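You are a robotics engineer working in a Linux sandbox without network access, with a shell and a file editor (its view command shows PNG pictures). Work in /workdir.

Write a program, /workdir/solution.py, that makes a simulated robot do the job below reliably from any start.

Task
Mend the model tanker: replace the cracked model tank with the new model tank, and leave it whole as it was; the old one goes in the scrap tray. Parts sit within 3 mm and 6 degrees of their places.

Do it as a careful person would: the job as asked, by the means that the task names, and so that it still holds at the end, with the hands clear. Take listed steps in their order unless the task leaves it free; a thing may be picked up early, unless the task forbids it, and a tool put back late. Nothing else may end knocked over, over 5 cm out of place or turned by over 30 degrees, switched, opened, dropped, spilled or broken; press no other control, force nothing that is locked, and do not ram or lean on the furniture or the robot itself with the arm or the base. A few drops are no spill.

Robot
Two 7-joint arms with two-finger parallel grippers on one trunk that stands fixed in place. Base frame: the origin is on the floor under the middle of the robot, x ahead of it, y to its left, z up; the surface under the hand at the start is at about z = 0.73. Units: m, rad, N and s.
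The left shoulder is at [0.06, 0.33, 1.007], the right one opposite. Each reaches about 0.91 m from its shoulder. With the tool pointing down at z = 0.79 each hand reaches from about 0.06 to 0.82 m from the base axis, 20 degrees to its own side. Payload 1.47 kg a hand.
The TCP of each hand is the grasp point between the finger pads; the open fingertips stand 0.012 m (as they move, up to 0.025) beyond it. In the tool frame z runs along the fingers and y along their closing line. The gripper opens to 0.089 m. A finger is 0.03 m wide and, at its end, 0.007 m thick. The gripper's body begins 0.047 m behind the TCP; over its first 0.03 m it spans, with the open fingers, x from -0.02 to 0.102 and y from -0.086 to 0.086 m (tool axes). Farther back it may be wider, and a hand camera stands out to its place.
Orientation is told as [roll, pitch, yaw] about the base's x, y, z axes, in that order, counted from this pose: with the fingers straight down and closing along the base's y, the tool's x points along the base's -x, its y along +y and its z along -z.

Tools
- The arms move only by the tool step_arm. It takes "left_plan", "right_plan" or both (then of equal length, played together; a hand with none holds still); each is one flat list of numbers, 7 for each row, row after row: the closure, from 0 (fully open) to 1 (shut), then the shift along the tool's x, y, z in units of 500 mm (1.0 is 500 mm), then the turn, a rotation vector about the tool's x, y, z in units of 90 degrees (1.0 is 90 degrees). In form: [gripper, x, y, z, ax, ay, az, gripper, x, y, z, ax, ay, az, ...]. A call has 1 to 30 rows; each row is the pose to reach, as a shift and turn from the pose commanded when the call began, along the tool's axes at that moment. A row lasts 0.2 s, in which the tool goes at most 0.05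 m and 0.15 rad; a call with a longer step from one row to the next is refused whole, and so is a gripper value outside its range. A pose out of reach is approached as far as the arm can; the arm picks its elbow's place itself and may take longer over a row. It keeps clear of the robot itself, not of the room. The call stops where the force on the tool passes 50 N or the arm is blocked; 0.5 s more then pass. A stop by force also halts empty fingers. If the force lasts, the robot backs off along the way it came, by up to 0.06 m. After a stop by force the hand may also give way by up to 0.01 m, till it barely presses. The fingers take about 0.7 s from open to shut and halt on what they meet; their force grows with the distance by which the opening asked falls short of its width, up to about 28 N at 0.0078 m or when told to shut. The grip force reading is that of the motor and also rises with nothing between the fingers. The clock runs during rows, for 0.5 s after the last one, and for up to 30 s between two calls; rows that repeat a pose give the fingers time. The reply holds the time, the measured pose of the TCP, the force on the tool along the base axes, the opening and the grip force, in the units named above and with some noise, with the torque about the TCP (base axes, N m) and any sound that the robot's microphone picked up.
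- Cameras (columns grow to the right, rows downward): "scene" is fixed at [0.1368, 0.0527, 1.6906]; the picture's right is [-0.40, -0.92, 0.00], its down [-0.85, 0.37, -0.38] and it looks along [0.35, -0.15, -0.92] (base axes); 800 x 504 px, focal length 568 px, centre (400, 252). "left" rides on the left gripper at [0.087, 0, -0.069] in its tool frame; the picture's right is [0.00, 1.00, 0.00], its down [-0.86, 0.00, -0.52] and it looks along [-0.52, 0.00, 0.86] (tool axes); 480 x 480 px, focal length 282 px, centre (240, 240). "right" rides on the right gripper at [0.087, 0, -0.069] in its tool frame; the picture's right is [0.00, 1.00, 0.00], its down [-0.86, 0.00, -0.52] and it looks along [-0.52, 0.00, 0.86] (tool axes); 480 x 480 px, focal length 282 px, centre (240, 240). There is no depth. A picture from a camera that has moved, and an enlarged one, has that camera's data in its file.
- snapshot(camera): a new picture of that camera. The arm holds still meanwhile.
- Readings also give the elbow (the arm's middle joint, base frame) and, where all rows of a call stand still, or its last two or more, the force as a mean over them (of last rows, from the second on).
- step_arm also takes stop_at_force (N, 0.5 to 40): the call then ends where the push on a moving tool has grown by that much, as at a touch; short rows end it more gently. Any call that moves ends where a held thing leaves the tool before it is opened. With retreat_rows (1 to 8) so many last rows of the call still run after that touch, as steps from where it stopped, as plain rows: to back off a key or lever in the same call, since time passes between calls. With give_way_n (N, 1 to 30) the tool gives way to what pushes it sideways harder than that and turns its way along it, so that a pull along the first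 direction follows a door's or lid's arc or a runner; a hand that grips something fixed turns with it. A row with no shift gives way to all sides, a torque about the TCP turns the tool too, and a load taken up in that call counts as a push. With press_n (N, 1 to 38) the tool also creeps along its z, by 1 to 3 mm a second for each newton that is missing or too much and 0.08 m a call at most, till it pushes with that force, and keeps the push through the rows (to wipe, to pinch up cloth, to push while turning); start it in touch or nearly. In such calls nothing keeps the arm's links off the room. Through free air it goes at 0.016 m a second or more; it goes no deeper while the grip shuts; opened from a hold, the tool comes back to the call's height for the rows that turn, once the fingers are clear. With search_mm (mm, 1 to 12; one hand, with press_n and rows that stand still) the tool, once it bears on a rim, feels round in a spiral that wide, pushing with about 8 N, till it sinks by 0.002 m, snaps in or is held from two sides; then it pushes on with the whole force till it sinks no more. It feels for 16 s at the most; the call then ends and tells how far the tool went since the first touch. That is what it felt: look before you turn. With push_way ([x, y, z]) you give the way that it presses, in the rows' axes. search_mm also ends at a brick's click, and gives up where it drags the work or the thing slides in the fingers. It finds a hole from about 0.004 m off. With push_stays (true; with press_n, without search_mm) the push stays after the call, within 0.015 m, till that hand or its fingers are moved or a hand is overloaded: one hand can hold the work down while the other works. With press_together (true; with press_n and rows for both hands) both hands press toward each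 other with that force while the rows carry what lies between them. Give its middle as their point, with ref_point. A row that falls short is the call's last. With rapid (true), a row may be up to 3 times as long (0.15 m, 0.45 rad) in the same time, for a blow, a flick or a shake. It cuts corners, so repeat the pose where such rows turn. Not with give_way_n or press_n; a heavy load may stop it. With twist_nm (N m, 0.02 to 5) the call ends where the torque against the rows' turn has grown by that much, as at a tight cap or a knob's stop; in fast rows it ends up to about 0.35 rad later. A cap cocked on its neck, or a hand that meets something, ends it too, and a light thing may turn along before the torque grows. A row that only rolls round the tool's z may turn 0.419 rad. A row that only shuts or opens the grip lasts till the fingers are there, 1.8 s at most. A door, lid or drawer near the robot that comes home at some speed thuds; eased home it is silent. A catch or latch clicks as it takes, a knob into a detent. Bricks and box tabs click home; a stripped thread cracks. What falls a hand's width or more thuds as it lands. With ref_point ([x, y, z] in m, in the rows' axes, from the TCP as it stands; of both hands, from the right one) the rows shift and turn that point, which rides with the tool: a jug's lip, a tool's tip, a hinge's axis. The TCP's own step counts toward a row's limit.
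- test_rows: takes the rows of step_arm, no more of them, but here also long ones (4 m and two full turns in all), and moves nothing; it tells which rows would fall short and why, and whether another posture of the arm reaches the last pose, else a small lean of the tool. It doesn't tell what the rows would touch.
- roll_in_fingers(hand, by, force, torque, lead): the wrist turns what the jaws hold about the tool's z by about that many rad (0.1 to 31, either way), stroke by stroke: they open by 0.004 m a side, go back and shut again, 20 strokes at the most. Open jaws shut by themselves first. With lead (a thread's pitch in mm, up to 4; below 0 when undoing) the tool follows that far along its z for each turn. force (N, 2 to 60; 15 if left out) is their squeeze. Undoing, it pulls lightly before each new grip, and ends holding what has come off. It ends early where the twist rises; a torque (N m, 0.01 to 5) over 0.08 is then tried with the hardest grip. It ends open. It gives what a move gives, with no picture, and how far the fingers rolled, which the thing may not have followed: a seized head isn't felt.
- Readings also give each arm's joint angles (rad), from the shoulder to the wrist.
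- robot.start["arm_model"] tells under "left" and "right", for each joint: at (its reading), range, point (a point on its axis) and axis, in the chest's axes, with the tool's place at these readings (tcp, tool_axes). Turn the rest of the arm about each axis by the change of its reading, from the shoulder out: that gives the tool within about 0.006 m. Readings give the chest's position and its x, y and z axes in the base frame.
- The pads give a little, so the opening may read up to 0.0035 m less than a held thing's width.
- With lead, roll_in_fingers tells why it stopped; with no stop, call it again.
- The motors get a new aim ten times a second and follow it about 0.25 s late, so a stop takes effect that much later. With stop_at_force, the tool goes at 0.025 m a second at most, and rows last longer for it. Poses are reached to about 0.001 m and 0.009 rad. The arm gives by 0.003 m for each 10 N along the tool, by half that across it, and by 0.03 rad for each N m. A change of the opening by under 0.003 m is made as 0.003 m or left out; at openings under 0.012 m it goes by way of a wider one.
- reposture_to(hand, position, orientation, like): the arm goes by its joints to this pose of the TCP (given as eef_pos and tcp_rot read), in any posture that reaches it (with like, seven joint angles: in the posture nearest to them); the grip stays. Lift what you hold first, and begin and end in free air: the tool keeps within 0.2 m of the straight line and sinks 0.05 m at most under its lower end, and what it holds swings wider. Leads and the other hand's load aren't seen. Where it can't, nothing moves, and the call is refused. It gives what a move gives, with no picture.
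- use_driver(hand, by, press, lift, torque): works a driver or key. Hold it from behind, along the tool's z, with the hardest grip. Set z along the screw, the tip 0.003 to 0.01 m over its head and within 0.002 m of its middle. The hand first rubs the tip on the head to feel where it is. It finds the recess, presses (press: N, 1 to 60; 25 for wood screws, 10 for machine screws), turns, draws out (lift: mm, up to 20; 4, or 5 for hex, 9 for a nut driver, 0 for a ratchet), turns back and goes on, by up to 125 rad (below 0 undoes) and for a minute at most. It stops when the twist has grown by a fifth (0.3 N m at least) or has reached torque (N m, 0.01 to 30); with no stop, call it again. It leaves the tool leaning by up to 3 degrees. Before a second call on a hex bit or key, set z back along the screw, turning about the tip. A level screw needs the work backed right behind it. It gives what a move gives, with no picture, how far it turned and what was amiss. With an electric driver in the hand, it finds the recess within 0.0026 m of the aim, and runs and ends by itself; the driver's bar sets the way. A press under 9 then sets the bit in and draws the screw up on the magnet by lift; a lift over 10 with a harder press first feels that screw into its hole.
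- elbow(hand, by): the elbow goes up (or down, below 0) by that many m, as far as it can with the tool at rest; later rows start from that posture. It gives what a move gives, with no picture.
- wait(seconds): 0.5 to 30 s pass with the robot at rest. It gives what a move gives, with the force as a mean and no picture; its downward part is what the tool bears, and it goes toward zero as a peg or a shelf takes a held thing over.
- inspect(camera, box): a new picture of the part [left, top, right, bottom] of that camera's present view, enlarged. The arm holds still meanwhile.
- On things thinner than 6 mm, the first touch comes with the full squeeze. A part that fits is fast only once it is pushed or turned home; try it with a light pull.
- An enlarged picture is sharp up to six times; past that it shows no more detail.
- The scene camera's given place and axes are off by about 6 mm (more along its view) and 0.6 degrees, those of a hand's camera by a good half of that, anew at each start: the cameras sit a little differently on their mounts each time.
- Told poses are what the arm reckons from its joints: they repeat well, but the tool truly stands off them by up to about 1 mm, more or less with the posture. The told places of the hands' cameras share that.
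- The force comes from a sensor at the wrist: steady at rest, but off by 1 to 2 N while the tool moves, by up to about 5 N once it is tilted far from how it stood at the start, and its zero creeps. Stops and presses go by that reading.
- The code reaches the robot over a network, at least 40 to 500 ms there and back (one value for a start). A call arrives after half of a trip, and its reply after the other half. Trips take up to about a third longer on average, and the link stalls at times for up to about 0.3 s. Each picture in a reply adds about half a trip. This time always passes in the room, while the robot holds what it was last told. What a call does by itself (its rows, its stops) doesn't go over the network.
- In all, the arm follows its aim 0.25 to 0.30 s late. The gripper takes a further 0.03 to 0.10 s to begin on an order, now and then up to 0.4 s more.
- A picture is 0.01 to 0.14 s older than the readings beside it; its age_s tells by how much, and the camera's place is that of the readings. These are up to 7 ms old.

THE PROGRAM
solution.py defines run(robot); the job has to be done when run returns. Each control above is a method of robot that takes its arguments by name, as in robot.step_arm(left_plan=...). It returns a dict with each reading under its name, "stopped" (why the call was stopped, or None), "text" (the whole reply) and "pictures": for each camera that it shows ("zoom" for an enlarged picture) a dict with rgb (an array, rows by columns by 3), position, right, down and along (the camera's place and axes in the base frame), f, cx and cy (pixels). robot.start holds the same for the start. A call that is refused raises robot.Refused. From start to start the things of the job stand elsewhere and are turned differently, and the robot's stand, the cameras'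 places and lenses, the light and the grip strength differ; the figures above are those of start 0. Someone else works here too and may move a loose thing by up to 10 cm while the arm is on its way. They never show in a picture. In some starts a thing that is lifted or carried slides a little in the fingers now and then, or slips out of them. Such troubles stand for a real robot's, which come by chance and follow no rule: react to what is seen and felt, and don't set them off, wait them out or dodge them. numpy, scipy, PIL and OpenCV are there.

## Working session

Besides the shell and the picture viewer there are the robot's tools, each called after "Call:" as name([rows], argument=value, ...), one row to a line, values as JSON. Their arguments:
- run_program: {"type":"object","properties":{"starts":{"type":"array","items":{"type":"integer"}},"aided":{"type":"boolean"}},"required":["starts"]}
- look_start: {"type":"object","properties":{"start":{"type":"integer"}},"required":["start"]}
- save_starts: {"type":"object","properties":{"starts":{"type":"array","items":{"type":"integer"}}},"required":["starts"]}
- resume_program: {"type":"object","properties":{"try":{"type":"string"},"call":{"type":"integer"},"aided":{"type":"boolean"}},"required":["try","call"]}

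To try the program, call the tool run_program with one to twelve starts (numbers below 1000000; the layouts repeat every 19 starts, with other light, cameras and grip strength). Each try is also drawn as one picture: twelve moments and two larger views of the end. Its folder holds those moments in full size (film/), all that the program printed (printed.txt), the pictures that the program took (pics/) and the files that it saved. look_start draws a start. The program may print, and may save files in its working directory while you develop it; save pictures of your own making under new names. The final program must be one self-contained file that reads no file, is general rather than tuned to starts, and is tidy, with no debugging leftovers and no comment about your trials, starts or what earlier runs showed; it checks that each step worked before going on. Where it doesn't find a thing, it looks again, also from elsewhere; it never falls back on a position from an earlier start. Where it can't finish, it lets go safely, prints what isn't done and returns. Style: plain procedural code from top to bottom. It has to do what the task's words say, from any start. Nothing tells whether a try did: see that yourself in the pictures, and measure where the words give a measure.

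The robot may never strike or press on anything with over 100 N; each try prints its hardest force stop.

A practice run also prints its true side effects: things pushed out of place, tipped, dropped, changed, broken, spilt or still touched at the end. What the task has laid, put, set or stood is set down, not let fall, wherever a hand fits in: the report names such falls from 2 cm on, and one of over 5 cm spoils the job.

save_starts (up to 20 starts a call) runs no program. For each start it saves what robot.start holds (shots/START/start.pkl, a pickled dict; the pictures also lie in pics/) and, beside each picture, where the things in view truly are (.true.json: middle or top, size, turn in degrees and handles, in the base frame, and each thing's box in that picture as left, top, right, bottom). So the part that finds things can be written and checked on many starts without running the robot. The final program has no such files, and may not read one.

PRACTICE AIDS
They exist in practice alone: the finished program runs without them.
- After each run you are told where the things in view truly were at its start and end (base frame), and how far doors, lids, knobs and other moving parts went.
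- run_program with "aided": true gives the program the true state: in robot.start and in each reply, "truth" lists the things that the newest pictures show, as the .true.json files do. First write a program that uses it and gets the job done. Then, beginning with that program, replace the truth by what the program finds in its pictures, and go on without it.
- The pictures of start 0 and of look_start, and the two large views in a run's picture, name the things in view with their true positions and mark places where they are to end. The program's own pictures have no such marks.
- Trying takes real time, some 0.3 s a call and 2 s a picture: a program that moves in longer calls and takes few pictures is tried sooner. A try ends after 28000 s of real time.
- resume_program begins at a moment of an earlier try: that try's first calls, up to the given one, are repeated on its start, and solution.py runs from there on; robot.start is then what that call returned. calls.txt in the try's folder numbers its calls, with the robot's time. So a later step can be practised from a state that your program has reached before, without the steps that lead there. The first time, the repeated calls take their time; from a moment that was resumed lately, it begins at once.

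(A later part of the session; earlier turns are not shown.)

```bash
cd /workdir; ls; ls src dev; wc -l src/*; cat src/a_shapes.py src/d_arms.py
```

```text
dev
pics
runs
shots
solution.py
src
start0
v
dev:
ba.npy
ba.py
ba1.npy
base.py
build.py
col.py
ed.py
fing.py
geo.py
lib.py
mont.py
montp.py
rect.py
show.py
t0.py
t1.py
t2.py
t3.py
t4.py
t5.py
t6.py
vis0.py
x1.py
x2.py
x3.py

src:
a_shapes.py
b_vision.py
c_find.py
d_arms.py
e_things.py
f_plan.py
g_hands.py
h_run.py
z_dev.py
  200 src/a_shapes.py
  113 src/b_vision.py
  138 src/c_find.py
  157 src/d_arms.py
  143 src/e_things.py
  112 src/f_plan.py
  223 src/g_hands.py
   44 src/h_run.py
   34 src/z_dev.py
 1164 total
"""Mend the model tanker: swap its cracked tank for the new one.

The ladder and the two straps are taken off and stood on the board, the cracked
tank goes into the scrap tray, the new tank into the pocket of the deck, and the
straps and the ladder go back. Things are found by their colours in the pictures
of the hand cameras and measured by fitting their outlines to the edges there.

Lengths are in mm, angles in rad, and poses are 4 x 4 matrices.
"""
import itertools
from types import SimpleNamespace as Record

import cv2
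import numpy as np
from numpy.linalg import inv, norm
from scipy.ndimage import gaussian_filter1d
from scipy.spatial import cKDTree
from scipy.spatial.transform import Rotation


# ---------------------------------------------------------------------------
# Poses
# ---------------------------------------------------------------------------

def frame(shift=(0, 0, 0), turn=(0, 0, 0)):
    """The pose with this position and rotation vector."""
    pose = np.eye(4)
    pose[:3, :3] = Rotation.from_rotvec(turn).as_matrix()
    pose[:3, 3] = shift
    return pose


def change(start, end):
    """Shift and rotation vector (six numbers) from one pose to another, in the first one's axes."""
    step = inv(start) @ end
    return np.r_[step[:3, 3], Rotation.from_matrix(step[:3, :3]).as_rotvec()]


def moved(pose, step):
    """The pose after a step of six numbers in its own axes."""
    return pose @ frame(step[:3], step[3:])


def raised(pose, by):
    return frame((0, 0, by)) @ pose


def apply(pose, points):
    return points @ pose[:3, :3].T + pose[:3, 3]


def wrap(angle):
    return (angle + np.pi) % (2 * np.pi) - np.pi


def agree(one, other, shift, turn):
    """Whether two poses differ by less than this shift and this turn."""
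    step = change(one, other)
    return norm(step[:3]) < shift and norm(step[3:]) < turn


def squared(pose):
    """The pose with its steepest axis made exactly vertical, if it nearly is."""
    axis = np.argmax(abs(pose[2, :3]))
    lean = np.cross(pose[:3, axis] * np.sign(pose[2, axis]), (0, 0, 1))
    return pose @ frame(turn=lean @ pose[:3, :3] * (norm(lean) < 0.03))


HALF_TURN = frame(turn=(0, 0, np.pi))
POINT_DOWN = np.diag([-1.0, 1.0, -1.0, 1.0])


# ---------------------------------------------------------------------------
# Shapes: each is a list of convex solids, with z up from its foot and x along the tanker
# ---------------------------------------------------------------------------

DIRECTIONS = np.array([d for d in itertools.product(range(-2, 3), repeat=3) if max(map(abs, d)) == 2], float)
DIRECTIONS /= norm(DIRECTIONS, axis=1, keepdims=True)


def solid(points, colour, traced=True):
    """The hull of some points. One that isn't traced only hides what lies behind it."""
    return Record(points=points, colour=colour, traced=traced, extent=(points @ DIRECTIONS.T).max(0))


def pair(points, colour, traced=True):
    """A solid and its mirror image on the other side."""
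    return [solid(points * [1, side, 1], colour, traced) for side in (1, -1)]


def rounded(points, radius):
    return (np.array(points, float)[:, None] + DIRECTIONS * radius).reshape(-1, 3)


def box(xs, ys, zs, radius=0):
    corners = np.array(list(itertools.product(*[(low + radius, high - radius) for low, high in (xs, ys, zs)])), float)
    return rounded(corners, radius) if radius else corners


def lattice(xs, ys, zs, step=8):
    """Points that fill a box."""
    axes = [np.linspace(low, high, int(np.ceil((high - low) / step)) + 1) for low, high in (xs, ys, zs)]
    return np.stack(np.meshgrid(*axes), axis=-1).reshape(-1, 3)


def disc(radius, z, count=24):
    around = np.arange(count) * 2 * np.pi / count
    return np.c_[radius * np.cos(around), radius * np.sin(around), np.full(count, z)]


def plate(half_x, half_y, radius, zs):
    """A flat box with rounded corners."""
    return (box((radius - half_x, half_x - radius), (radius - half_y, half_y - radius), zs)[:, None]
            + disc(radius, 0, 16)).reshape(-1, 3)


def chassis_shape():
    cab_side = [(-124.9, 47), (-124.9, 70.7), (-116.7, 94.2), (-73.2, 94.2), (-73.2, 47)]
    shape = [solid(box((-147.6, 111.6), (-50, 50), (0, 13), 1.2), 'wood'),
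             solid(box((-131, 74), (-36.5, 36.5), (14, 40)), 'black', traced=False),
             solid(box((-66, 90), (-36, 36), (41, 51)), 'deck'),
             solid(box((-50.5, 50.5), (-15.6, 15.6), (51.02, 51.03)), 'shade'),
             solid(rounded([(x, y, z) for x, z in cab_side for y in (-31.7, 31.7)], 3), 'red'),
             solid(box((-109.7, -101.1), (-21.9, 21.9), (95.8, 102.8), 2.1), 'blue'),
             solid(box((66.2, 90.1), (-34.9, 34.9), (50.9, 85.4), 2.6), 'red')]
    for x in (-36, 36):
        shape += pair(box((x - 7.4, x + 7.4), (27.2, 31.6), (51.02, 51.03)), 'black')
    shape += pair(box((-125.1, -72.9), (34.8, 34.9), (60.8, 66.4)), 'white')
    return shape + pair(box((70.2, 86.4), (35, 35.1), (54, 81.3)), 'white')


def tank_shape(colour):
    circle = disc(1, 0, 48)[:, :2]
    section = np.sign(circle) * abs(circle) ** 0.55
    body = [np.c_[np.full(48, end * x), section * (27 - inset, 21.1 - inset) + (0, 27.8)]
            for end in (-1, 1) for x, inset in ((57.4, 0), (59.2, 0.75), (59.9, 2.5))]
    cap = [disc(8, 48.6), disc(8, 51.2), disc(4.8, 52.6), disc(0.5, 53.4)]
    return [solid(np.vstack(body), colour), solid(np.vstack(cap), 'white'),
            solid(box((-50.1, 50.1), (-15, 15), (0, 7)), 'black')]


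def strap_shape():
    return ([solid(box((-6.9, 6.9), (-31.15, 31.15), (49.4, 52.9), 0.8), 'silver')]
            + pair(box((-6.9, 6.9), (27.5, 31.15), (0, 49.4)), 'silver')
            + pair(box((-6.8, 6.8), (14.8, 17.4), (51.9, 59.4), 0.7), 'silver'))


def ladder_shape():
    rung = np.vstack([disc(1.2, y, 12) for y in (-12, 12)])[:, [0, 2, 1]]
    return (pair(box((-65.8, 65.8), (11.1, 14), (0, 9.8), 0.45), 'yellow')
            + [solid(rung + (x, 0, 5.1), 'yellow') for x in range(-60, 61, 10)])


def tray_shape():
    return [solid(plate(84.8, 49.6, 8, (22.4, 22.5)), 'tin'), solid(plate(80, 45, 6, (0, 4)), 'tin', traced=False)]


def tip_depth(opening):
    """How far the fingertips stand beyond the TCP; they swing on links."""
    return np.sqrt(55 ** 2 - (opening / 2 - 9) ** 2) - 30


def gripper_shape(opening):
    """Fingers, their links and the gripper's body, in the tool frame."""
    tip = np.array([0, opening / 2, tip_depth(opening)])
    pad = plate(14.3, 18.5, 1.7, (0.17, 1.88))[:, [0, 2, 1]] + tip - (0, 0, 18.5)
    back = plate(16.55, 18, 2.6, (1.88, 6.93))[:, [0, 2, 1]] + tip - (0, 0, 18)
    rib = box((-10.05, 10.05), (6.93, 12.8), (-45, -12.6)) + tip
    inner = np.vstack([box((-19, 19), (2, 19), (-60, -42)) + tip, box((-19, 19), (10, 70), (-80, -70))])
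    outer = np.vstack([box((-10, 10), (8, 19), (-60, -42)), box((-10, 10), (35, 55), (-75, -57))]) + tip
    return (pair(pad, 'black') + pair(back, 'black') + pair(rib, 'black')
            + pair(inner, 'black', traced=False) + pair(outer, 'black', traced=False)
            + [solid(box((-20, 20), (-60, 60), (-80, -46)), 'white', traced=False)])


def gripper_points(opening):
    """Points on all that could bump into something: fingers, links, camera and wrist."""
    tip = np.array([0, opening / 2, tip_depth(opening)])
    half = np.vstack([lattice((-16.5, 16.5), (0, 7), (-36, 0), 12) + tip,
                      lattice((-10, 10), (13, 13), (-13, -13)) + tip,
                      lattice((-19, 19), (2, 22), (-42, -42)) + tip,
                      lattice((-12, 12), (22, 42), (-55, -55)) + tip,
                      lattice((-20, 20), (0, 70), (-47, -47), 12),
                      lattice((20, 104), (0, 30), (-47, -47), 12),
                      lattice((112, 112), (0, 30), (-90, -60), 15),
                      lattice((-48, 48), (0, 48), (-190, -90), 50)])
    return np.vstack([half, half * (1, -1, 1)])


def corners_of(shape):
    return np.vstack([part.points for part in shape])


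def ray_lengths(part, origins, rays):
    """How many times its own length each ray goes before it enters a solid; inf where it misses."""
    slope = rays @ DIRECTIONS.T
    length = (part.extent - origins @ DIRECTIONS.T) / np.where(abs(slope) < 1e-12, 1e-12, slope)
    enter = np.where(slope < -1e-12, length, -np.inf).max(1)
    leave = np.where(slope >= -1e-12, length, np.inf).min(1)
    return np.where((enter <= leave) & (leave > 0), enter, np.inf)


# ---------------------------------------------------------------------------
# Arms and cameras. Here and below, a step that fails raises RuntimeError.
# ---------------------------------------------------------------------------

FULLY_OPEN = 89.0
ROW_UNITS = np.array([500, 500, 500, np.pi / 2, np.pi / 2, np.pi / 2])


def tool_pose(reply, name):
    turn = Rotation.from_euler('xyz', reply[name + '_tcp_rot']).as_rotvec()
    return frame(np.multiply(reply[name + '_eef_pos'], 1000), turn) @ POINT_DOWN


def camera_pose(picture):
    axes = np.c_[picture['right'], picture['down'], picture['along']]
    return frame(np.multiply(picture['position'], 1000), Rotation.from_matrix(axes).as_rotvec())


def new_arm(start, name):
    """pose is the tool's measured pose and aim the commanded one; told_mount and mount are the
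    camera's told and true places on the tool."""
    pose = tool_pose(start, name)
    mount = inv(pose) @ camera_pose(start['pictures'][name])
    shoulder = np.add(start['chest position'], start['arm_model'][name]['point'][0]) * 1000
    return Record(name=name, side=np.sign(shoulder[1]), shoulder=shoulder, on=None, pose=pose, aim=pose,
                  opening=start[name + '_opening'] * 1000, asked=FULLY_OPEN, holds=None, heard='',
                  told_mount=mount, mount=None, looks=1, tint=None, resting=False)


def stretch(arm, pose):
    """The distance from shoulder to wrist with the tool at this pose; the arm is straight at 649."""
    way = pose[:3, 3] - 247 * pose[:3, 2] - arm.shoulder
    along = way @ pose[:3, 2]
    return np.hypot(norm(way - along * pose[:3, 2]) - 76, along)


def bearing(arm, pose):
    """The direction of the wrist from the shoulder."""
    way = pose[:3, 3] - 247 * pose[:3, 2] - arm.shoulder
    return np.arctan2(way[1], way[0])


def wrist_turn(arm, pose):
    """The angle of the last joint: 0 with the camera on the far side, and never to pass through pi."""
    return wrap(np.arctan2(-pose[0, 1], pose[1, 1]) + np.pi - bearing(arm, pose))


def hand_pose(position, camera_side, lean=0.0):
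    """Fingers down, the camera toward the bearing camera_side, and leaning so that it looks more steeply."""
    return frame(position, (0, 0, camera_side + np.pi)) @ frame(turn=(0, lean, 0)) @ POINT_DOWN


def poses_between(arm, start, end, pace):
    """The rows of a straight way, turning the way round that the wrist allows."""
    swing = wrist_turn(arm, end) + bearing(arm, end) - wrist_turn(arm, start) - bearing(arm, start)
    lean = change(frame(turn=(0, 0, swing)) @ start, end)[3:]
    shift = end[:3, 3] - start[:3, 3]
    count = int(max(norm(shift) / pace, (abs(swing) + norm(lean)) / min(0.13, 0.02 * pace))) + 1
    poses = []
    for share in np.arange(1, count + 1) / count:
        poses.append(frame(turn=(0, 0, swing * share)) @ start @ frame(turn=lean * share))
        poses[-1][:3, 3] = start[:3, 3] + shift * share
    return poses


def take_readings(arm, reply):
    arm.pose = tool_pose(reply, arm.name)
    arm.opening = reply[arm.name + '_opening'] * 1000
    arm.heard += ' '.join(line for line in reply['text'].splitlines() if line.startswith('heard'))
    trace(arm, reply)  #DEV
    if reply['stopped'] or not agree(arm.aim, arm.pose, 4, 0.04):
        arm.aim = arm.pose


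def play(robot, arm, poses, **options):
    """Runs the rows. Tells whether they ended at a touch that was asked for."""
    arm.resting = False
    for first in range(0, len(poses), 24):
        batch = poses[first:first + 24]
        closure = np.clip(1 - arm.asked / FULLY_OPEN, 0, 1)
        rows = [np.r_[closure, change(arm.aim, pose) / ROW_UNITS] for pose in batch]
        reply = robot.step_arm(**{arm.name + '_plan': np.concatenate(rows).tolist()}, **options)
        arm.aim = batch[-1]
        take_readings(arm, reply)
        if arm.holds and (arm.opening < arm.holds.width - 5 or 'left the' in (reply['stopped'] or '')):
            lost, arm.holds = arm.holds, None
            lost.pose, lost.on, lost.found = arm.pose @ lost.pose, None, False
            raise RuntimeError(f'the {lost.name} slipped out of the fingers')
        if reply['stopped']:
            if options and 'as was asked' in reply['stopped']:
                return True
            raise RuntimeError(reply['stopped'])
    if not options and not agree(arm.pose, poses[-1], 8, 0.1):
        raise RuntimeError(f'the {arm.name} hand fell short of its aim')
    return False


def move(robot, arm, *targets, pace=40, **options):
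    """Goes in straight lines through the targets, by at most pace in a row."""
    poses = []
    for start, end in zip((arm.aim,) + targets, targets):
        poses += poses_between(arm, start, end, pace)
    return play(robot, arm, poses, **options)


def set_opening(robot, arm, opening):
    arm.asked = min(opening, FULLY_OPEN)
    play(robot, arm, [arm.aim])


def raise_elbow(robot, arm):
    """Goes by the joints to a posture with the elbow straight above the arm, and so clear of the walls."""
    pose = hand_pose(arm.shoulder + (460, -110 * arm.side, 73), -1.2 * arm.side)
    like = [-arm.side * bearing(arm, pose), 0, 0, 1.74, 0, 1.42, arm.side * wrist_turn(arm, pose)]
    reply = robot.reposture_to(hand=arm.name, position=(pose[:3, 3] / 1000).tolist(), like=np.array(like).tolist(),
                               orientation=Rotation.from_matrix((pose @ POINT_DOWN)[:3, :3]).as_euler('xyz').tolist())
    arm.aim, arm.resting = pose, False
    take_readings(arm, reply)


def picture_view(arm, picture):
    """own: the shapes and poses of the gripper and of what it holds."""
    tool = camera_pose(picture) @ inv(arm.told_mount)
    held = [(arm.holds.shape, tool @ arm.holds.pose)] if arm.holds else []
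    return Record(rgb=picture['rgb'].astype(np.float32), f=picture['f'], arm=arm, tool=tool,
                  centre=np.array([picture['cx'], picture['cy']]) - 0.5,
                  own=[(gripper_shape(arm.opening), tool)] + held)


def snapshot(robot, arm):
    """A picture of the hand's camera. The place told with it is finer than the tool's own reading."""
    picture = robot.snapshot(camera=arm.name)['pictures'][arm.name]
    arm.looks += 1
    told = inv(arm.pose) @ camera_pose(picture)
    arm.told_mount = moved(arm.told_mount, change(arm.told_mount, told) / arm.looks)
    view = picture_view(arm, picture)
    arm.aim = moved(arm.aim, change(arm.aim, view.tool) / 2)
    keep(view)  #DEV
    return view


def calibrate(robot, arm):
    """Finds how the camera truly sits on the gripper, from the outlines of the open fingers."""
    views = [snapshot(robot, arm)]
    for part in ([0, 245, 200, 445], [280, 245, 480, 445]):
        views.append(picture_view(arm, robot.inspect(camera=arm.name, box=part)['pictures']['zoom']))
    fingers = [solid(apply(inv(arm.told_mount), part.points), part.colour, part.traced)
               for part in gripper_shape(arm.opening)]
    offset, support = np.eye(4), 0
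    for spread, chosen in (((4, 4, 7), views[:1]), ((2, 2, 3), views[:1]), ((2, 2, 2), views[1:])):
        offset, support = fit(fingers, offset, spread + (0.006,) * 3, [(view, np.eye(4), []) for view in chosen])
    log('calibrate', arm.name, deg(change(np.eye(4), inv(offset))), round(support, 2))  #DEV
    if support < 0.5:
        raise RuntimeError(f'the {arm.name} camera does not show the fingers clearly')
    arm.mount = arm.told_mount @ inv(offset)
```

```bash
cd /workdir; cat src/e_things.py src/f_plan.py
```

```text
# ---------------------------------------------------------------------------
# Knowing where the things are
# ---------------------------------------------------------------------------

TABLE, BOARD = 730.0, 9.0


def new_thing(name, shape, on=None, pose=None, **details):
    """pose is counted from what the thing is on: the chassis, the tray, an arm or, if None, the floor."""
    corners = corners_of(shape)
    return Record(name=name, shape=shape, on=on, pose=pose, found=on is not None, placed=False,
                  marks=colour_marks(shape, np.eye(4)), bulk=lattice(*zip(corners.min(0), corners.max(0))), **details)


def new_job(robot):
    """Of a part: width is measured between the fingers, grip is the height of their pads' middle and
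    lowest that of their tips; peg is the corner that enters its seat first, at the slant (roll, pitch)."""
    chassis = new_thing('chassis', chassis_shape())
    tray = new_thing('scrap tray', tray_shape())
    tank = dict(width=54.1, grip=30, lowest=19.5, peg=(50.1, 15), slant=(0.1, 0.05))
    strap = dict(width=62.3, grip=40, lowest=20, peg=(6.9, 0), slant=(0, 0.2))
    old = new_thing('cracked tank', tank_shape('pink'), chassis, frame((0, 0, 45)),
                    home=tray, seat=frame((0, 0, 4)), **tank)
    new = new_thing('new tank', tank_shape('red'), home=chassis, seat=old.pose, **tank)
    straps = [new_thing(name, strap_shape(), chassis, seat, home=chassis, seat=seat, **strap)
              for name, seat in (('front strap', frame((-36, 0, 45))), ('rear strap', frame((36, 0, 45))))]
    ladder = new_thing('ladder', ladder_shape(), chassis, frame((0, 0, 98)), home=chassis, seat=frame((0, 0, 98)),
                       width=28, grip=5, lowest=2, peg=(0, 0), slant=(0, 0))
    parts = [old, new, *straps, ladder]
    return Record(robot=robot, arms=[new_arm(robot.start, name) for name in ('left', 'right')],
                  chassis=chassis, tray=tray, straps=straps, parts=parts, things=[chassis, tray] + parts,
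                  level=TABLE + BOARD, board=None, free=None, surveys=0)


def where(thing):
    return thing.pose if thing.on is None else where(thing.on) @ thing.pose


def put_on(thing, carrier, pose):
    thing.on, thing.pose = carrier, pose if carrier is None else inv(where(carrier)) @ pose


def held(job, thing):
    return any(arm.holds is thing for arm in job.arms)


def bodies(job, but=None):
    """Shapes and poses of all that stands in a known place, but for one thing and what is on it."""
    return [(thing.shape, where(thing)) for thing in job.things
            if thing.found and (thing.on is None or thing.on is not but and thing.on.pose is not None)
            and thing is not but and not held(job, thing)]


def cells_of(points):
    cells = np.rint((points[..., :2] - GROUND[0, 0]) / CELL).astype(int)
    return tuple(np.moveaxis(np.clip(cells, 0, np.array(GROUND.shape[:2]) - 1), -1, 0))


def ground_near(points, margin):
    (top, bottom), (left, right) = cells_of(np.array([points.min(0) - margin, points.max(0) + margin]))
    return GROUND[top:bottom + 1, left:right + 1]


def grounded(job, thing, pose):
    """The pose let down, or raised, onto the board."""
    return raised(pose, job.level - apply(pose, corners_of(thing.shape))[:, 2].min())


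def judge(job, thing, guess, spread, views):
    """How well the thing fits the pictures near this guess, from 0 to 1, and its pose there."""
    others = bodies(job, thing) + [(part.shape, guess @ part.pose) for part in job.parts if part.on is thing]
    cameras = [(view, camera_of(view), view.own + others) for view in views]
    pose, support = fit(thing.shape, guess, spread, cameras)
    like = likeness(thing.shape, pose, cameras)
    log('   judge', thing.name, '%.2f %.2f' % (support, like), 'at', short(pose), 'moved', deg(change(guess, pose)))  #DEV
    return support * np.sqrt(max(like, 0)), pose


def candidates(job, thing, views, ground):
    """Poses on the board at which the pictures show the thing's colours."""
    masks = [uncovered(view, view.own + bodies(job, thing)) for view in views]
    poses = scan(thing.marks, views, masks, job.level, ground, 4)
    if thing.pose is not None and thing is not job.chassis:
        poses = [pose if pose[:3, 0] @ where(thing)[:3, 0] > 0 else pose @ HALF_TURN for pose in poses]
    return [pose for pose in poses if job.board[cells_of(pose[:3, 3])]]


def locate(job, thing, views, anywhere=False):
    """Measures the thing where it is believed to be, or else looks for it nearby. Tells whether it is seen."""
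    trials = []
    if thing.pose is not None:
        guess = where(thing) if thing.on else grounded(job, thing, squared(thing.pose))
        trials.append((*judge(job, thing, guess, (2, 2, 1.2, 0.003, 0.003, 0.02), views), thing.on))
    if not trials or trials[0][0] < 0.65:
        ground = ground_near(GROUND[job.board], 0) if anywhere else ground_near(where(thing)[None, :2, 3], 230)
        for guess in candidates(job, thing, views, ground):
            score, pose = judge(job, thing, guess, (5, 4, 1.5, 0.003, 0.003, 0.04), views)
            trials.append((score - 0.03, pose, None))
    score, pose, carrier = max(trials, key=lambda trial: trial[0], default=(0, None, None))
    thing.found = score > 0.28
    if thing.found:
        put_on(thing, carrier, pose)
        thing.placed = thing.placed and carrier is not None
        if thing is job.chassis:
            job.level += (pose[2, 3] - job.level) / 4
    log('locate', thing.name, '%.2f' % score, short(pose), versus(thing, pose))  #DEV
    return thing.found


def measure_hold(view):
    """Measures how the held part sits in the fingers; it may have slid."""
    thing = view.arm.holds
    cameras = [(view, camera_of(view), view.own[:1])]
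    fits = [fit(thing.shape, view.tool @ thing.pose, (slide, 0.2, slide, 0.003, 0.015 * slide, 0.003), cameras)
            for slide in (1, 3, 8)]
    pose, support = fits[np.argmax([support for _, support in fits] - 0.04 * np.arange(3))]
    log('hold', thing.name, [round(float(s), 2) for _, s in fits], deg(change(thing.pose, inv(view.tool) @ pose)))  #DEV
    thing.pose = inv(view.tool) @ pose
    view.own[1] = (thing.shape, pose)


def look(job, arm):
    view = snapshot(job.robot, arm)
    sort_colours(view, job.level)
    if arm.holds:
        measure_hold(view)
    return view


def map_board(job, views):
    """Notes which cells of the ground belong to the board, and on which of them nothing stands."""
    masks = [uncovered(view, view.own + bodies(job)) for view in views]
    job.free = ground_map(views, masks, 'board', GROUND, job.level) > 0.5
    patches = cv2.morphologyEx(job.free.astype(np.uint8), cv2.MORPH_OPEN, np.ones((7, 7), np.uint8))
    count, labels, stats, _ = cv2.connectedComponentsWithStats(patches)
    if count < 2:
        raise RuntimeError('the board is not to be seen')
    large = np.flatnonzero(stats[1:, cv2.CC_STAT_AREA] > stats[1:, cv2.CC_STAT_AREA].max() / 5) + 1
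    hull = cv2.convexHull(cv2.findNonZero(np.isin(labels, large).astype(np.uint8)))
    job.board = cv2.fillConvexPoly(np.zeros_like(patches), hull, 1) > 0
    job.free &= job.board


# ---------------------------------------------------------------------------
# Choosing the hand, the grasp and the place
# ---------------------------------------------------------------------------

HOVER = 60
FINGER_ROOM = 18
REST = {'left': hand_pose((330, 400, 1057), 0), 'right': hand_pose((500, -310, 1060), -0.8)}


def relief(job, but=None):
    """The height of what stands on each cell of the ground. The leaflet leans behind the board."""
    heights = np.full(GROUND.shape[:2], job.level, np.float32)
    if job.board is not None:
        beyond = np.arange(len(heights))[:, None] - (len(heights) - np.argmax(job.board[::-1], axis=0))
        heights += np.clip((beyond * CELL - 35) * 3, 0, 260)
    for shape, pose in bodies(job) if but is None else [b for b in bodies(job) if b[0] is not but.shape]:
        for part in shape:
            corners = apply(pose, part.points)
            hull = cv2.convexHull(np.c_[cells_of(corners)[::-1]].astype(np.int32))
            heights = np.maximum(heights, cv2.fillConvexPoly(np.zeros_like(heights), hull, corners[:, 2].max()))
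    return heights


def clearance(tool, points, heights):
    points = apply(tool, points)
    return (points[:, 2] - heights[cells_of(points)]).min()


def grasps(thing):
    """Tool poses in a part's own frame: across its width, from either end and at several tilts."""
    tips = np.array([(x, 0, tip_depth(thing.width)) for x in (-16.5, 16.5)])
    tools = [flip @ frame((0, 0, thing.grip), (0, tilt, 0)) @ POINT_DOWN @ frame((0, 0, 11 - tips[0, 2]))
             for flip in (np.eye(4), HALF_TURN) for tilt in np.arange(-3, 4) * 0.2]
    return [raised(tool, max(thing.lowest - apply(tool, tips)[:, 2].min(), 0)) for tool in tools]


def effort(arm, tool, points, heights):
    """How awkward it is for the arm to work at this pose, with the other one at rest; inf if it can't."""
    reach = stretch(arm, raised(tool, HOVER))
    gap = min(abs(tool[1, 3] - rest[1, 3]) for name, rest in REST.items() if name != arm.name)
    if not 300 < reach < 638 or gap < 200 or arm.side * tool[1, 3] < -200 or abs(wrist_turn(arm, tool)) > 2.6:
        return np.inf
    if clearance(tool, points, heights) < 0.5:
        return np.inf
    return (max(reach - 590, 370 - reach, 0) / 30) ** 2 + (1 - tool[2, 2] ** 2) * 12


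def homes(thing):
    """The poses in which a part is at home; they are alike end for end."""
    return [where(thing.home) @ thing.seat @ flip for flip in (np.eye(4), HALF_TURN)]


def finger_zone(thing, margin):
    return lattice((-17, 17), (-thing.width / 2 - margin, thing.width / 2 + margin), (0, 0), CELL)


def free_spots(job, thing):
    """Poses in which a part could stand on the board, each with a cost for the lack of room around it."""
    free = job.free & (relief(job, thing) < job.level + 1)
    for other in job.parts:
        if other is not thing and other.found and other.on is None:
            free[cells_of(apply(other.pose, finger_zone(other, 35)))] = False
    room = cv2.distanceTransform(free.astype(np.uint8), cv2.DIST_L2, 3) * CELL
    footprint = np.vstack([thing.bulk[thing.bulk[:, 2] == 0], finger_zone(thing, 12)])
    heading = np.arctan2(*where(job.chassis)[1::-1, 0])
    spots = []
    for place in GROUND[::6, ::6][room[::6, ::6] > 24]:
        for yaw in heading + np.arange(8) * np.pi / 4:
            spot = frame((*place, job.level), (0, 0, yaw))
            least = room[cells_of(apply(spot, footprint))].min()
            if least >= 8:
                spots.append((spot, 40 / min(least, 50)))
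    return spots


def plan(job, thing, go_home):
    """The arm, the grasp and the goal of a part's next move, and what the goal lies on.

    A part that is to go home goes by way of the board if no single grasp takes it there.
    """
    heights, points = relief(job, thing), gripper_points(thing.width + FINGER_ROOM)
    every = [(arm, grasp) for arm in job.arms for grasp in grasps(thing)]

    def efforts(ways, pose, so_far):
        return np.array([cost + effort(arm, pose @ grasp, points, heights) if cost < np.inf else cost
                         for (arm, grasp), cost in zip(ways, so_far)])

    if held(job, thing):
        ways, taking = [(thing.on, inv(thing.pose))], [0]
    else:
        ways, taking = every, efforts(every, where(thing), [0.4 * arm.resting for arm, _ in every])
    options = []
    if go_home:
        for goal, extra in zip(homes(thing), (0, 1 if thing.name == 'ladder' or thing in job.straps else 0)):
            costs = efforts(ways, goal, taking)
            options.append((costs.min() + extra, *ways[costs.argmin()], goal, thing.home))
    if min([option[0] for option in options], default=np.inf) > (10 if not held(job, thing) else 1000):
        onward = np.min([efforts(every, goal, np.zeros(len(every))) + extra
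                         for goal, extra in zip(homes(thing), (0, 1))], axis=0)
        for spot, crowding in free_spots(job, thing):
            costs = efforts(ways, spot, taking)
            if costs.min() < np.inf:
                extra = 5 + crowding + norm(spot[:2, 3] - where(thing)[:2, 3]) / 300
                options.append((costs.min() + min(efforts(every, spot, onward).min(), 100) + extra,
                                *ways[costs.argmin()], spot, None))
    cost, *best = min(options, key=lambda option: option[0], default=[np.inf])
    if cost == np.inf:
        raise RuntimeError(f'no hand can move the {thing.name}')
    log('plan', thing.name, '%.1f' % cost, best[0].name, 'tilt %.2f' % np.arccos(min(1, -best[1][2, 2])), 'cam', np.sign(best[1][0, 0]), 'to', short(best[2]), best[3] and best[3].name, 'stretch', [round(stretch(best[0], raised(p @ best[1], HOVER))) for p in (where(thing), best[2])])  #DEV
    return best
```

```bash
cd /workdir; cat src/g_hands.py src/h_run.py src/z_dev.py; cat dev/x3.py; cat dev/build.py dev/ed.py
```

```text
# ---------------------------------------------------------------------------
# Moving about and looking
# ---------------------------------------------------------------------------

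def travel(job, arm, target):
    """Goes to the target, rising first as far as is needed to pass over everything."""
    heights = cv2.dilate(relief(job), np.ones((5, 5), np.uint8))
    points = gripper_points(arm.opening)
    if arm.holds:
        points = np.vstack([points, apply(arm.holds.pose, arm.holds.bulk)])
    way = [arm.aim] + poses_between(arm, arm.aim, target, 8)
    lacks = [(12 - clearance(pose, points, heights), pose[2, 3]) for pose in way]
    level = max([height + lack for lack, height in lacks if lack > 0], default=0)
    corners = [raised(pose, level - pose[2, 3]) for pose in (arm.aim, target) if pose[2, 3] < level]
    move(job.robot, arm, *corners, target, pace=30 if arm.holds else 45)


def rest(job, arm):
    if not arm.resting:
        travel(job, arm, REST[arm.name])
        arm.resting = True


def survey(job):
    """Looks over the whole board with both cameras, each time from another place, and finds all things on it."""
    ahead, height = ((560, 1080), (500, 1040), (600, 1010))[job.surveys % 3]
    job.surveys += 1
    for arm in sorted(job.arms, key=lambda arm: arm.resting):
        if arm.mount is None:
            raise_elbow(job.robot, arm)
        travel(job, arm, hand_pose((ahead, 230 * arm.side, height), -arm.side * np.pi / 2, 0.54))
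        if arm.mount is None:
            calibrate(job.robot, arm)
    views = [look(job, arm) for arm in job.arms]
    map_board(job, views)
    for thing in job.things:
        if thing.on is None:
            locate(job, thing, views, anywhere=True)
    map_board(job, views)
    dump_map(job)  #DEV
    missing = [thing.name for thing in job.things if not thing.found]
    if missing:
        raise RuntimeError('not found: ' + ', '.join(missing))


def find(job, arm, thing):
    """Measures a thing, and what it is on, from where the hand is, or else from higher up."""
    for _ in range(2):
        views = [look(job, arm)]
        if all(locate(job, each, views) for each in (thing.on, thing) if each):
            return
        above = raised(arm.aim, 70)
        while stretch(arm, above) > 630:
            above[:2, 3] += (arm.shoulder[:2] - above[:2, 3]) / 50
        move(job.robot, arm, raised(arm.aim, 20), above)
    raise RuntimeError(f'the {thing.name} is not where it was')


# ---------------------------------------------------------------------------
# Handling the parts
# ---------------------------------------------------------------------------

RIM = 6.0
SIDE_STEPS = [(0, 0), (0, 0.6), (0, -0.6), (1, 1.1), (-1, -1.1), (-1.5, 0.3), (1.5, -0.3)]


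def pick_up(job, thing, go_home):
    """Takes a part in the grasp that suits its next move, and lifts it clear."""
    robot = job.robot
    arm, grasp, _, _ = plan(job, thing, go_home)
    for _ in range(5):
        for other in job.arms:
            if other is not arm:
                rest(job, other)
        believed = where(thing)
        arm.asked = thing.width + FINGER_ROOM
        travel(job, arm, raised(believed @ grasp, HOVER))
        start = arm.aim
        find(job, arm, thing)
        if agree(believed, where(thing), 5, 0.08) and agree(start, arm.aim, 10, 0.1):
            break
        arm, grasp, _, _ = plan(job, thing, go_home)
    else:
        raise RuntimeError(f'the {thing.name} does not keep its place')
    tool = where(thing) @ grasp
    move(robot, arm, raised(tool, HOVER - 15))
    if move(robot, arm, tool, pace=5, stop_at_force=4) and arm.pose[2, 3] > tool[2, 3] + 3:
        raise RuntimeError(f'the fingers met something above the {thing.name}')
    set_opening(robot, arm, 0)
    if abs(arm.opening - thing.width) > 4:
        set_opening(robot, arm, thing.width + FINGER_ROOM)
        raise RuntimeError(f'the fingers did not close on the {thing.name}')
    from_seat = thing.on is job.chassis
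    put_on(thing, arm, where(thing))
    thing.pose = frame((0, -apply(thing.pose, np.array([0, 0, thing.grip]))[1], 0)) @ thing.pose
    arm.holds, arm.heard, thing.placed = thing, '', False
    if from_seat and thing in job.straps:
        unclip(job, arm)
    move(robot, arm, raised(tool, 9), pace=1.5)
    move(robot, arm, raised(tool, HOVER), pace=12)
    look(job, arm)


def let_go(job, arm, carrier):
    """Opens the fingers and draws them up."""
    thing, arm.holds = arm.holds, None
    put_on(thing, carrier, where(thing))
    set_opening(job.robot, arm, thing.width + FINGER_ROOM)
    move(job.robot, arm, raised(arm.aim, HOVER), pace=20)


def stand(job, arm, goal):
    """Lowers the held part until it stands at the goal."""
    tool = goal @ inv(arm.holds.pose)
    touched = move(job.robot, arm, raised(tool, HOVER - 10), raised(tool, 5), pace=5, stop_at_force=3)
    touched = touched or move(job.robot, arm, raised(tool, -6), pace=1.2, stop_at_force=2.5)
    log('stand', touched, 'dz %.1f' % (arm.pose[2, 3] - tool[2, 3]))  #DEV
    if not touched or arm.pose[2, 3] > tool[2, 3] + 4:
        raise RuntimeError(f'the {arm.holds.name} found no firm place to stand')


def enter(job, arm, seat, side_step):
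    """Leads the held part into its seat on the chassis. Tells whether it went in.

    Its foot goes in aslant, a corner first and well inside the rim; that corner then
    moves up against the rim, which lines the two up, and the part comes upright.
    """
    robot, thing = job.robot, arm.holds

    def tool(signs, out, height, roll, pitch):
        corner = np.r_[np.multiply(thing.peg, signs), 0]
        shift = corner + np.sign(corner) * out + (*side_step, height)
        turn = (-signs[1] * thing.slant[0] * roll, signs[0] * thing.slant[1] * pitch, 0)
        return where(job.chassis) @ seat @ frame(shift, turn) @ frame(-corner) @ inv(thing.pose)

    def height(signs):
        return apply(inv(where(job.chassis) @ seat) @ where(thing), np.r_[np.multiply(thing.peg, signs), 0])[2]

    heights, points = relief(job), gripper_points(thing.width + FINGER_ROOM)
    signs = min(itertools.product((-1, 1), repeat=2),
                key=lambda signs: effort(arm, tool(signs, 0, RIM, 1, 1), points, heights))
    move(robot, arm, tool(signs, -2, RIM + 4, 1, 1), pace=4)
    find(job, arm, job.chassis)
    move(robot, arm, tool(signs, -2, RIM + 2, 1, 1), pace=2)
    move(robot, arm, tool(signs, -2, RIM - 2.3, 1, 1), pace=1, stop_at_force=2.5)
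    depth = height(signs)
    log('enter', signs, side_step, 'depth %.1f' % depth, 'at', deg(change(tool(signs, -2, RIM - 2.3, 1, 1) @ thing.pose, where(thing))), force(arm))  #DEV
    move(robot, arm, tool(signs, 1.5, depth, 1, 1), pace=1)
    log('   side', force(arm))  #DEV
    move(robot, arm, tool(signs, 1.5, depth - 0.3, 0, 1), tool(signs, 1.2, depth - 0.6, 0, 0), pace=2)
    log('   upright', force(arm))  #DEV
    move(robot, arm, tool(signs, 0.8, -3, 0, 0), pace=1, stop_at_force=4)
    log('   down %.1f' % height((0, 0)), force(arm))  #DEV
    return height((0, 0)) < 2.8


def fit_in(job, arm, goal):
    """Puts the held part into its seat on the chassis, feeling for it from side to side."""
    seat = inv(where(job.chassis)) @ goal
    for side_step in SIDE_STEPS:
        above = where(job.chassis) @ frame((*side_step, RIM + 5)) @ seat @ inv(arm.holds.pose)
        if arm.aim[2, 3] > above[2, 3] + 10:
            move(job.robot, arm, raised(above, arm.aim[2, 3] - above[2, 3] - 4))
            if move(job.robot, arm, above, pace=5, stop_at_force=6):
                raise RuntimeError(f'the {arm.holds.name} met something above its seat')
        if enter(job, arm, seat, side_step):
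            return
        move(job.robot, arm, raised(arm.aim, 6), pace=2)
    raise RuntimeError(f'the {arm.holds.name} does not go into its seat')


def press_home(job, arm, strap):
    """Presses on a strap with the shut fingertips, ever harder, until it snaps in."""
    robot = job.robot
    set_opening(robot, arm, 0)
    tip = apply(arm.aim, np.array([-14.5 * np.clip(arm.aim[2, 0] / 0.06, -1, 1), 0, tip_depth(0)]))
    tool = frame(apply(where(strap), np.array([0, 0, 52.9])) - tip) @ arm.aim
    move(robot, arm, raised(tool, 12))
    touched = move(robot, arm, raised(tool, -6), pace=1.5, stop_at_force=3)
    log('press touch', touched, 'dz %.1f' % (arm.pose[2, 3] - tool[2, 3]), force(arm))  #DEV
    for push in (14, 22, 30, 38):
        if not touched or 'snap' in arm.heard:
            break
        play(robot, arm, [arm.aim] * 5, press_n=push, push_way=(-arm.aim[2, :3]).tolist())
        log('   press', push, deg(change(tool, arm.pose)), force(arm))  #DEV
    move(robot, arm, raised(tool, 8), pace=3)
    arm.asked = FULLY_OPEN
    move(robot, arm, raised(tool, HOVER - 20), pace=8)


def set_down(job, thing, go_home):
    """Carries the held part to its goal, puts it there and looks whether it is where it should be."""
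    arm = thing.on
    _, _, goal, carrier = plan(job, thing, go_home)
    for _ in range(5):
        travel(job, arm, raised(goal, HOVER) @ inv(thing.pose))
        if carrier is None:
            look(job, arm)
            break
        believed = where(carrier)
        find(job, arm, carrier)
        goal = where(carrier) @ inv(believed) @ goal
        if agree(raised(goal, HOVER), where(thing), 8, 0.1):
            break
        _, _, goal, carrier = plan(job, thing, go_home)
    else:
        raise RuntimeError(f'the {carrier.name} does not keep its place')
    if carrier is job.chassis:
        fit_in(job, arm, goal)
    else:
        stand(job, arm, goal)
    let_go(job, arm, carrier)
    if carrier is job.chassis and thing in job.straps:
        press_home(job, arm, thing)
    find(job, arm, thing)
    if thing.on is job.chassis:
        thing.placed = (any(agree(home, where(thing), 2.5, 0.06) for home in homes(thing))
                        and ('snap' in arm.heard or thing not in job.straps))
    else:
        thing.placed = thing.on is thing.home
    log('placed' if thing.placed else 'parked', thing.name, carrier and deg(min((change(h, where(thing)) for h in homes(thing)), key=norm)))  #DEV


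# ---------------------------------------------------------------------------
# The job
# ---------------------------------------------------------------------------

def next_move(job):
    """The part to move next and whether it is to go home or aside; None when all are in place.

    The parts go home in their order, and before each, whatever is above it on the chassis comes off.
    """
    for index, part in enumerate(job.parts):
        if not part.placed:
            for arm in job.arms:
                if arm.holds:
                    return arm.holds, arm.holds is part
            above = [other for other in job.parts[index + 1:] if other.on is job.chassis
                     and not (other in job.straps and part in job.straps)]
            return (above[-1], False) if above else (part, True)
    return None


def run(robot):
    job = new_job(robot)
    start_log(job)  #DEV
    troubles = 0
    while troubles < 8 and next_move(job):
        try:
            if not all(thing.found for thing in job.things):
                survey(job)
            part, go_home = next_move(job)
            log('====', part.name, go_home)  #DEV
            if not held(job, part):
                pick_up(job, part, go_home)
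            set_down(job, part, go_home)
        except (RuntimeError, robot.Refused) as trouble:
            print('Trouble:', trouble)
            log('TROUBLE', trouble)  #DEV
            troubles += 1
    for arm in job.arms:
        rest(job, arm)
    missing = [part.name for part in job.parts if not part.placed]
    print('Not in place: ' + ', '.join(missing) if missing else 'The tanker is mended.')
    log('END')  #DEV


import pickle, copy  #DEV
np.set_printoptions(precision=2, suppress=True, linewidth=220)  #DEV
DEV = Record(n=0, clock=0, verbose=True, job=None, file=None, calls=0, truth={}, reply=None)  #DEV
def deg(v): return np.r_[v[:3], np.degrees(v[3:])]  #DEV
def short(p): return None if p is None else np.round(np.r_[p[:3, 3], np.degrees(np.arctan2(p[1, 0], p[0, 0])), np.degrees(np.arccos(np.clip(p[2, 2], -1, 1)))], 1)  #DEV
def force(arm): return 'F %s' % DEV.reply[arm.name + '_wrist_force']  #DEV
def log(*a): print('%6.1f' % DEV.clock, *a, file=DEV.file, flush=True)  #DEV
class Spy:  #DEV
    def __init__(s, r): s.r = r; s.Refused = r.Refused; s.start = r.start  #DEV
    def __getattr__(s, n):  #DEV
        def call(**k):  #DEV
            rep = getattr(s.r, n)(**k); DEV.calls += 1  #DEV
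            t = rep.get('truth')  #DEV
            if t: DEV.truth = t['things'] if isinstance(t, dict) else t  #DEV
            return rep  #DEV
        return call  #DEV
def start_log(job): DEV.job = job; DEV.file = open('log.txt', 'w'); job.robot = Spy(job.robot)  #DEV
def versus(thing, pose):  #DEV
    key = {'chassis': 'chassis', 'scrap tray': 'scrap tray', 'cracked tank': 'cracked', 'new tank': 'new model', 'ladder': 'ladder'}.get(thing.name, 'strap')  #DEV
    c = [(np.array(t['centre']) * 1000, t['yaw'], t['tilt']) for t in DEV.truth if key in t['name'] and 'centre' in t]  #DEV
    if not c or pose is None: return ''  #DEV
    p = corners_of(thing.shape); m = apply(pose, (p.min(0) + p.max(0)) / 2); c = min(c, key=lambda c: norm(c[0] - m))  #DEV
    return 'ERR %s yaw %.1f tilt %s' % (np.round(m - c[0], 1), (short(pose)[3] - c[1] + 90) % 180 - 90, c[2])  #DEV
def trace(arm, reply):  #DEV
    DEV.clock = reply['clock']; DEV.reply = reply  #DEV
    snd = [l for l in reply['text'].splitlines() if l.startswith('heard')]  #DEV
    log('      c%d' % DEV.calls, arm.name, np.round(arm.pose[:3, 3], 1), 'off', np.round(arm.pose[:3, 3] - arm.aim[:3, 3], 1), 'F', reply[arm.name + '_wrist_force'], 'open', round(arm.opening, 1), 'elb', reply[arm.name + '_elbow'][1], snd or '', (reply['stopped'] or '').replace('the force on the tool changed by as much as was asked', 'touch').split('; the commanded')[0][:200])  #DEV
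def keep(view):  #DEV
    v = copy.copy(view); v.rgb = view.rgb.astype('u1'); j = copy.copy(DEV.job)  #DEV
    if j: j.robot = None  #DEV
    pickle.dump((v, j), open('view%03d.pkl' % DEV.n, 'wb')); log('view', DEV.n, 'c%d' % DEV.calls); DEV.n += 1  #DEV
def dump_map(job): cv2.imwrite('map%d.png' % job.surveys, (job.free * 150 + job.board * 80).astype('u1')[::-1, ::-1])  #DEV
def unclip(job, a):
    robot = job.robot; S0 = a.aim @ a.holds.pose
    for dz, roll, pitch in [(1.2, 0, 0), (2.0, 0, 0), (2.8, 0, 0), (3.6, 0, 0), (4.5, 0, 0), (1.2, 0, 0), (1.2, 0, 2), (1.2, 0, -2), (1.2, 0, 4), (1.2, 0, -4), (1.2, 0, 0), (1.2, 1.5, 0), (1.2, -1.5, 0), (1.2, 3, 0), (1.2, -3, 0), (1.2, 0, 0)]:
        move(robot, a, S0 @ frame((0, 0, dz), np.radians((roll, pitch, 0))) @ inv(a.holds.pose), pace=1)
        log('UNCLIP', a.holds.name, dz, roll, pitch, 'dz %.1f' % change(S0, where(a.holds))[2], force(a), DEV.reply[a.name + '_ft_torque'], a.heard)
        if 'pop' in a.heard: return
    raise SystemError('stuck')
import glob, sys
src = ''.join(open(f).read() for f in sorted(glob.glob('/workdir/src/[a-z]_*.py')))
if 'final' in sys.argv:
    src = '\n'.join(l for l in src.split('\n') if not l.endswith('#DEV')).rstrip() + '\n'
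for f in sys.argv[1:]:
    if f.endswith('.py'): src += '\n' + open(f).read()
open('/workdir/solution.py', 'w').write(src); compile(src, 's', 'exec'); print(src.count('\n'), 'lines')
def rep(f, *pairs):
    f = '/workdir/src/' + f; s = open(f).read()
    for a, b in zip(pairs[::2], pairs[1::2]):
        assert s.count(a) == 1, (a, s.count(a))
        s = s.replace(a, b)
    open(f, 'w').write(s)
```

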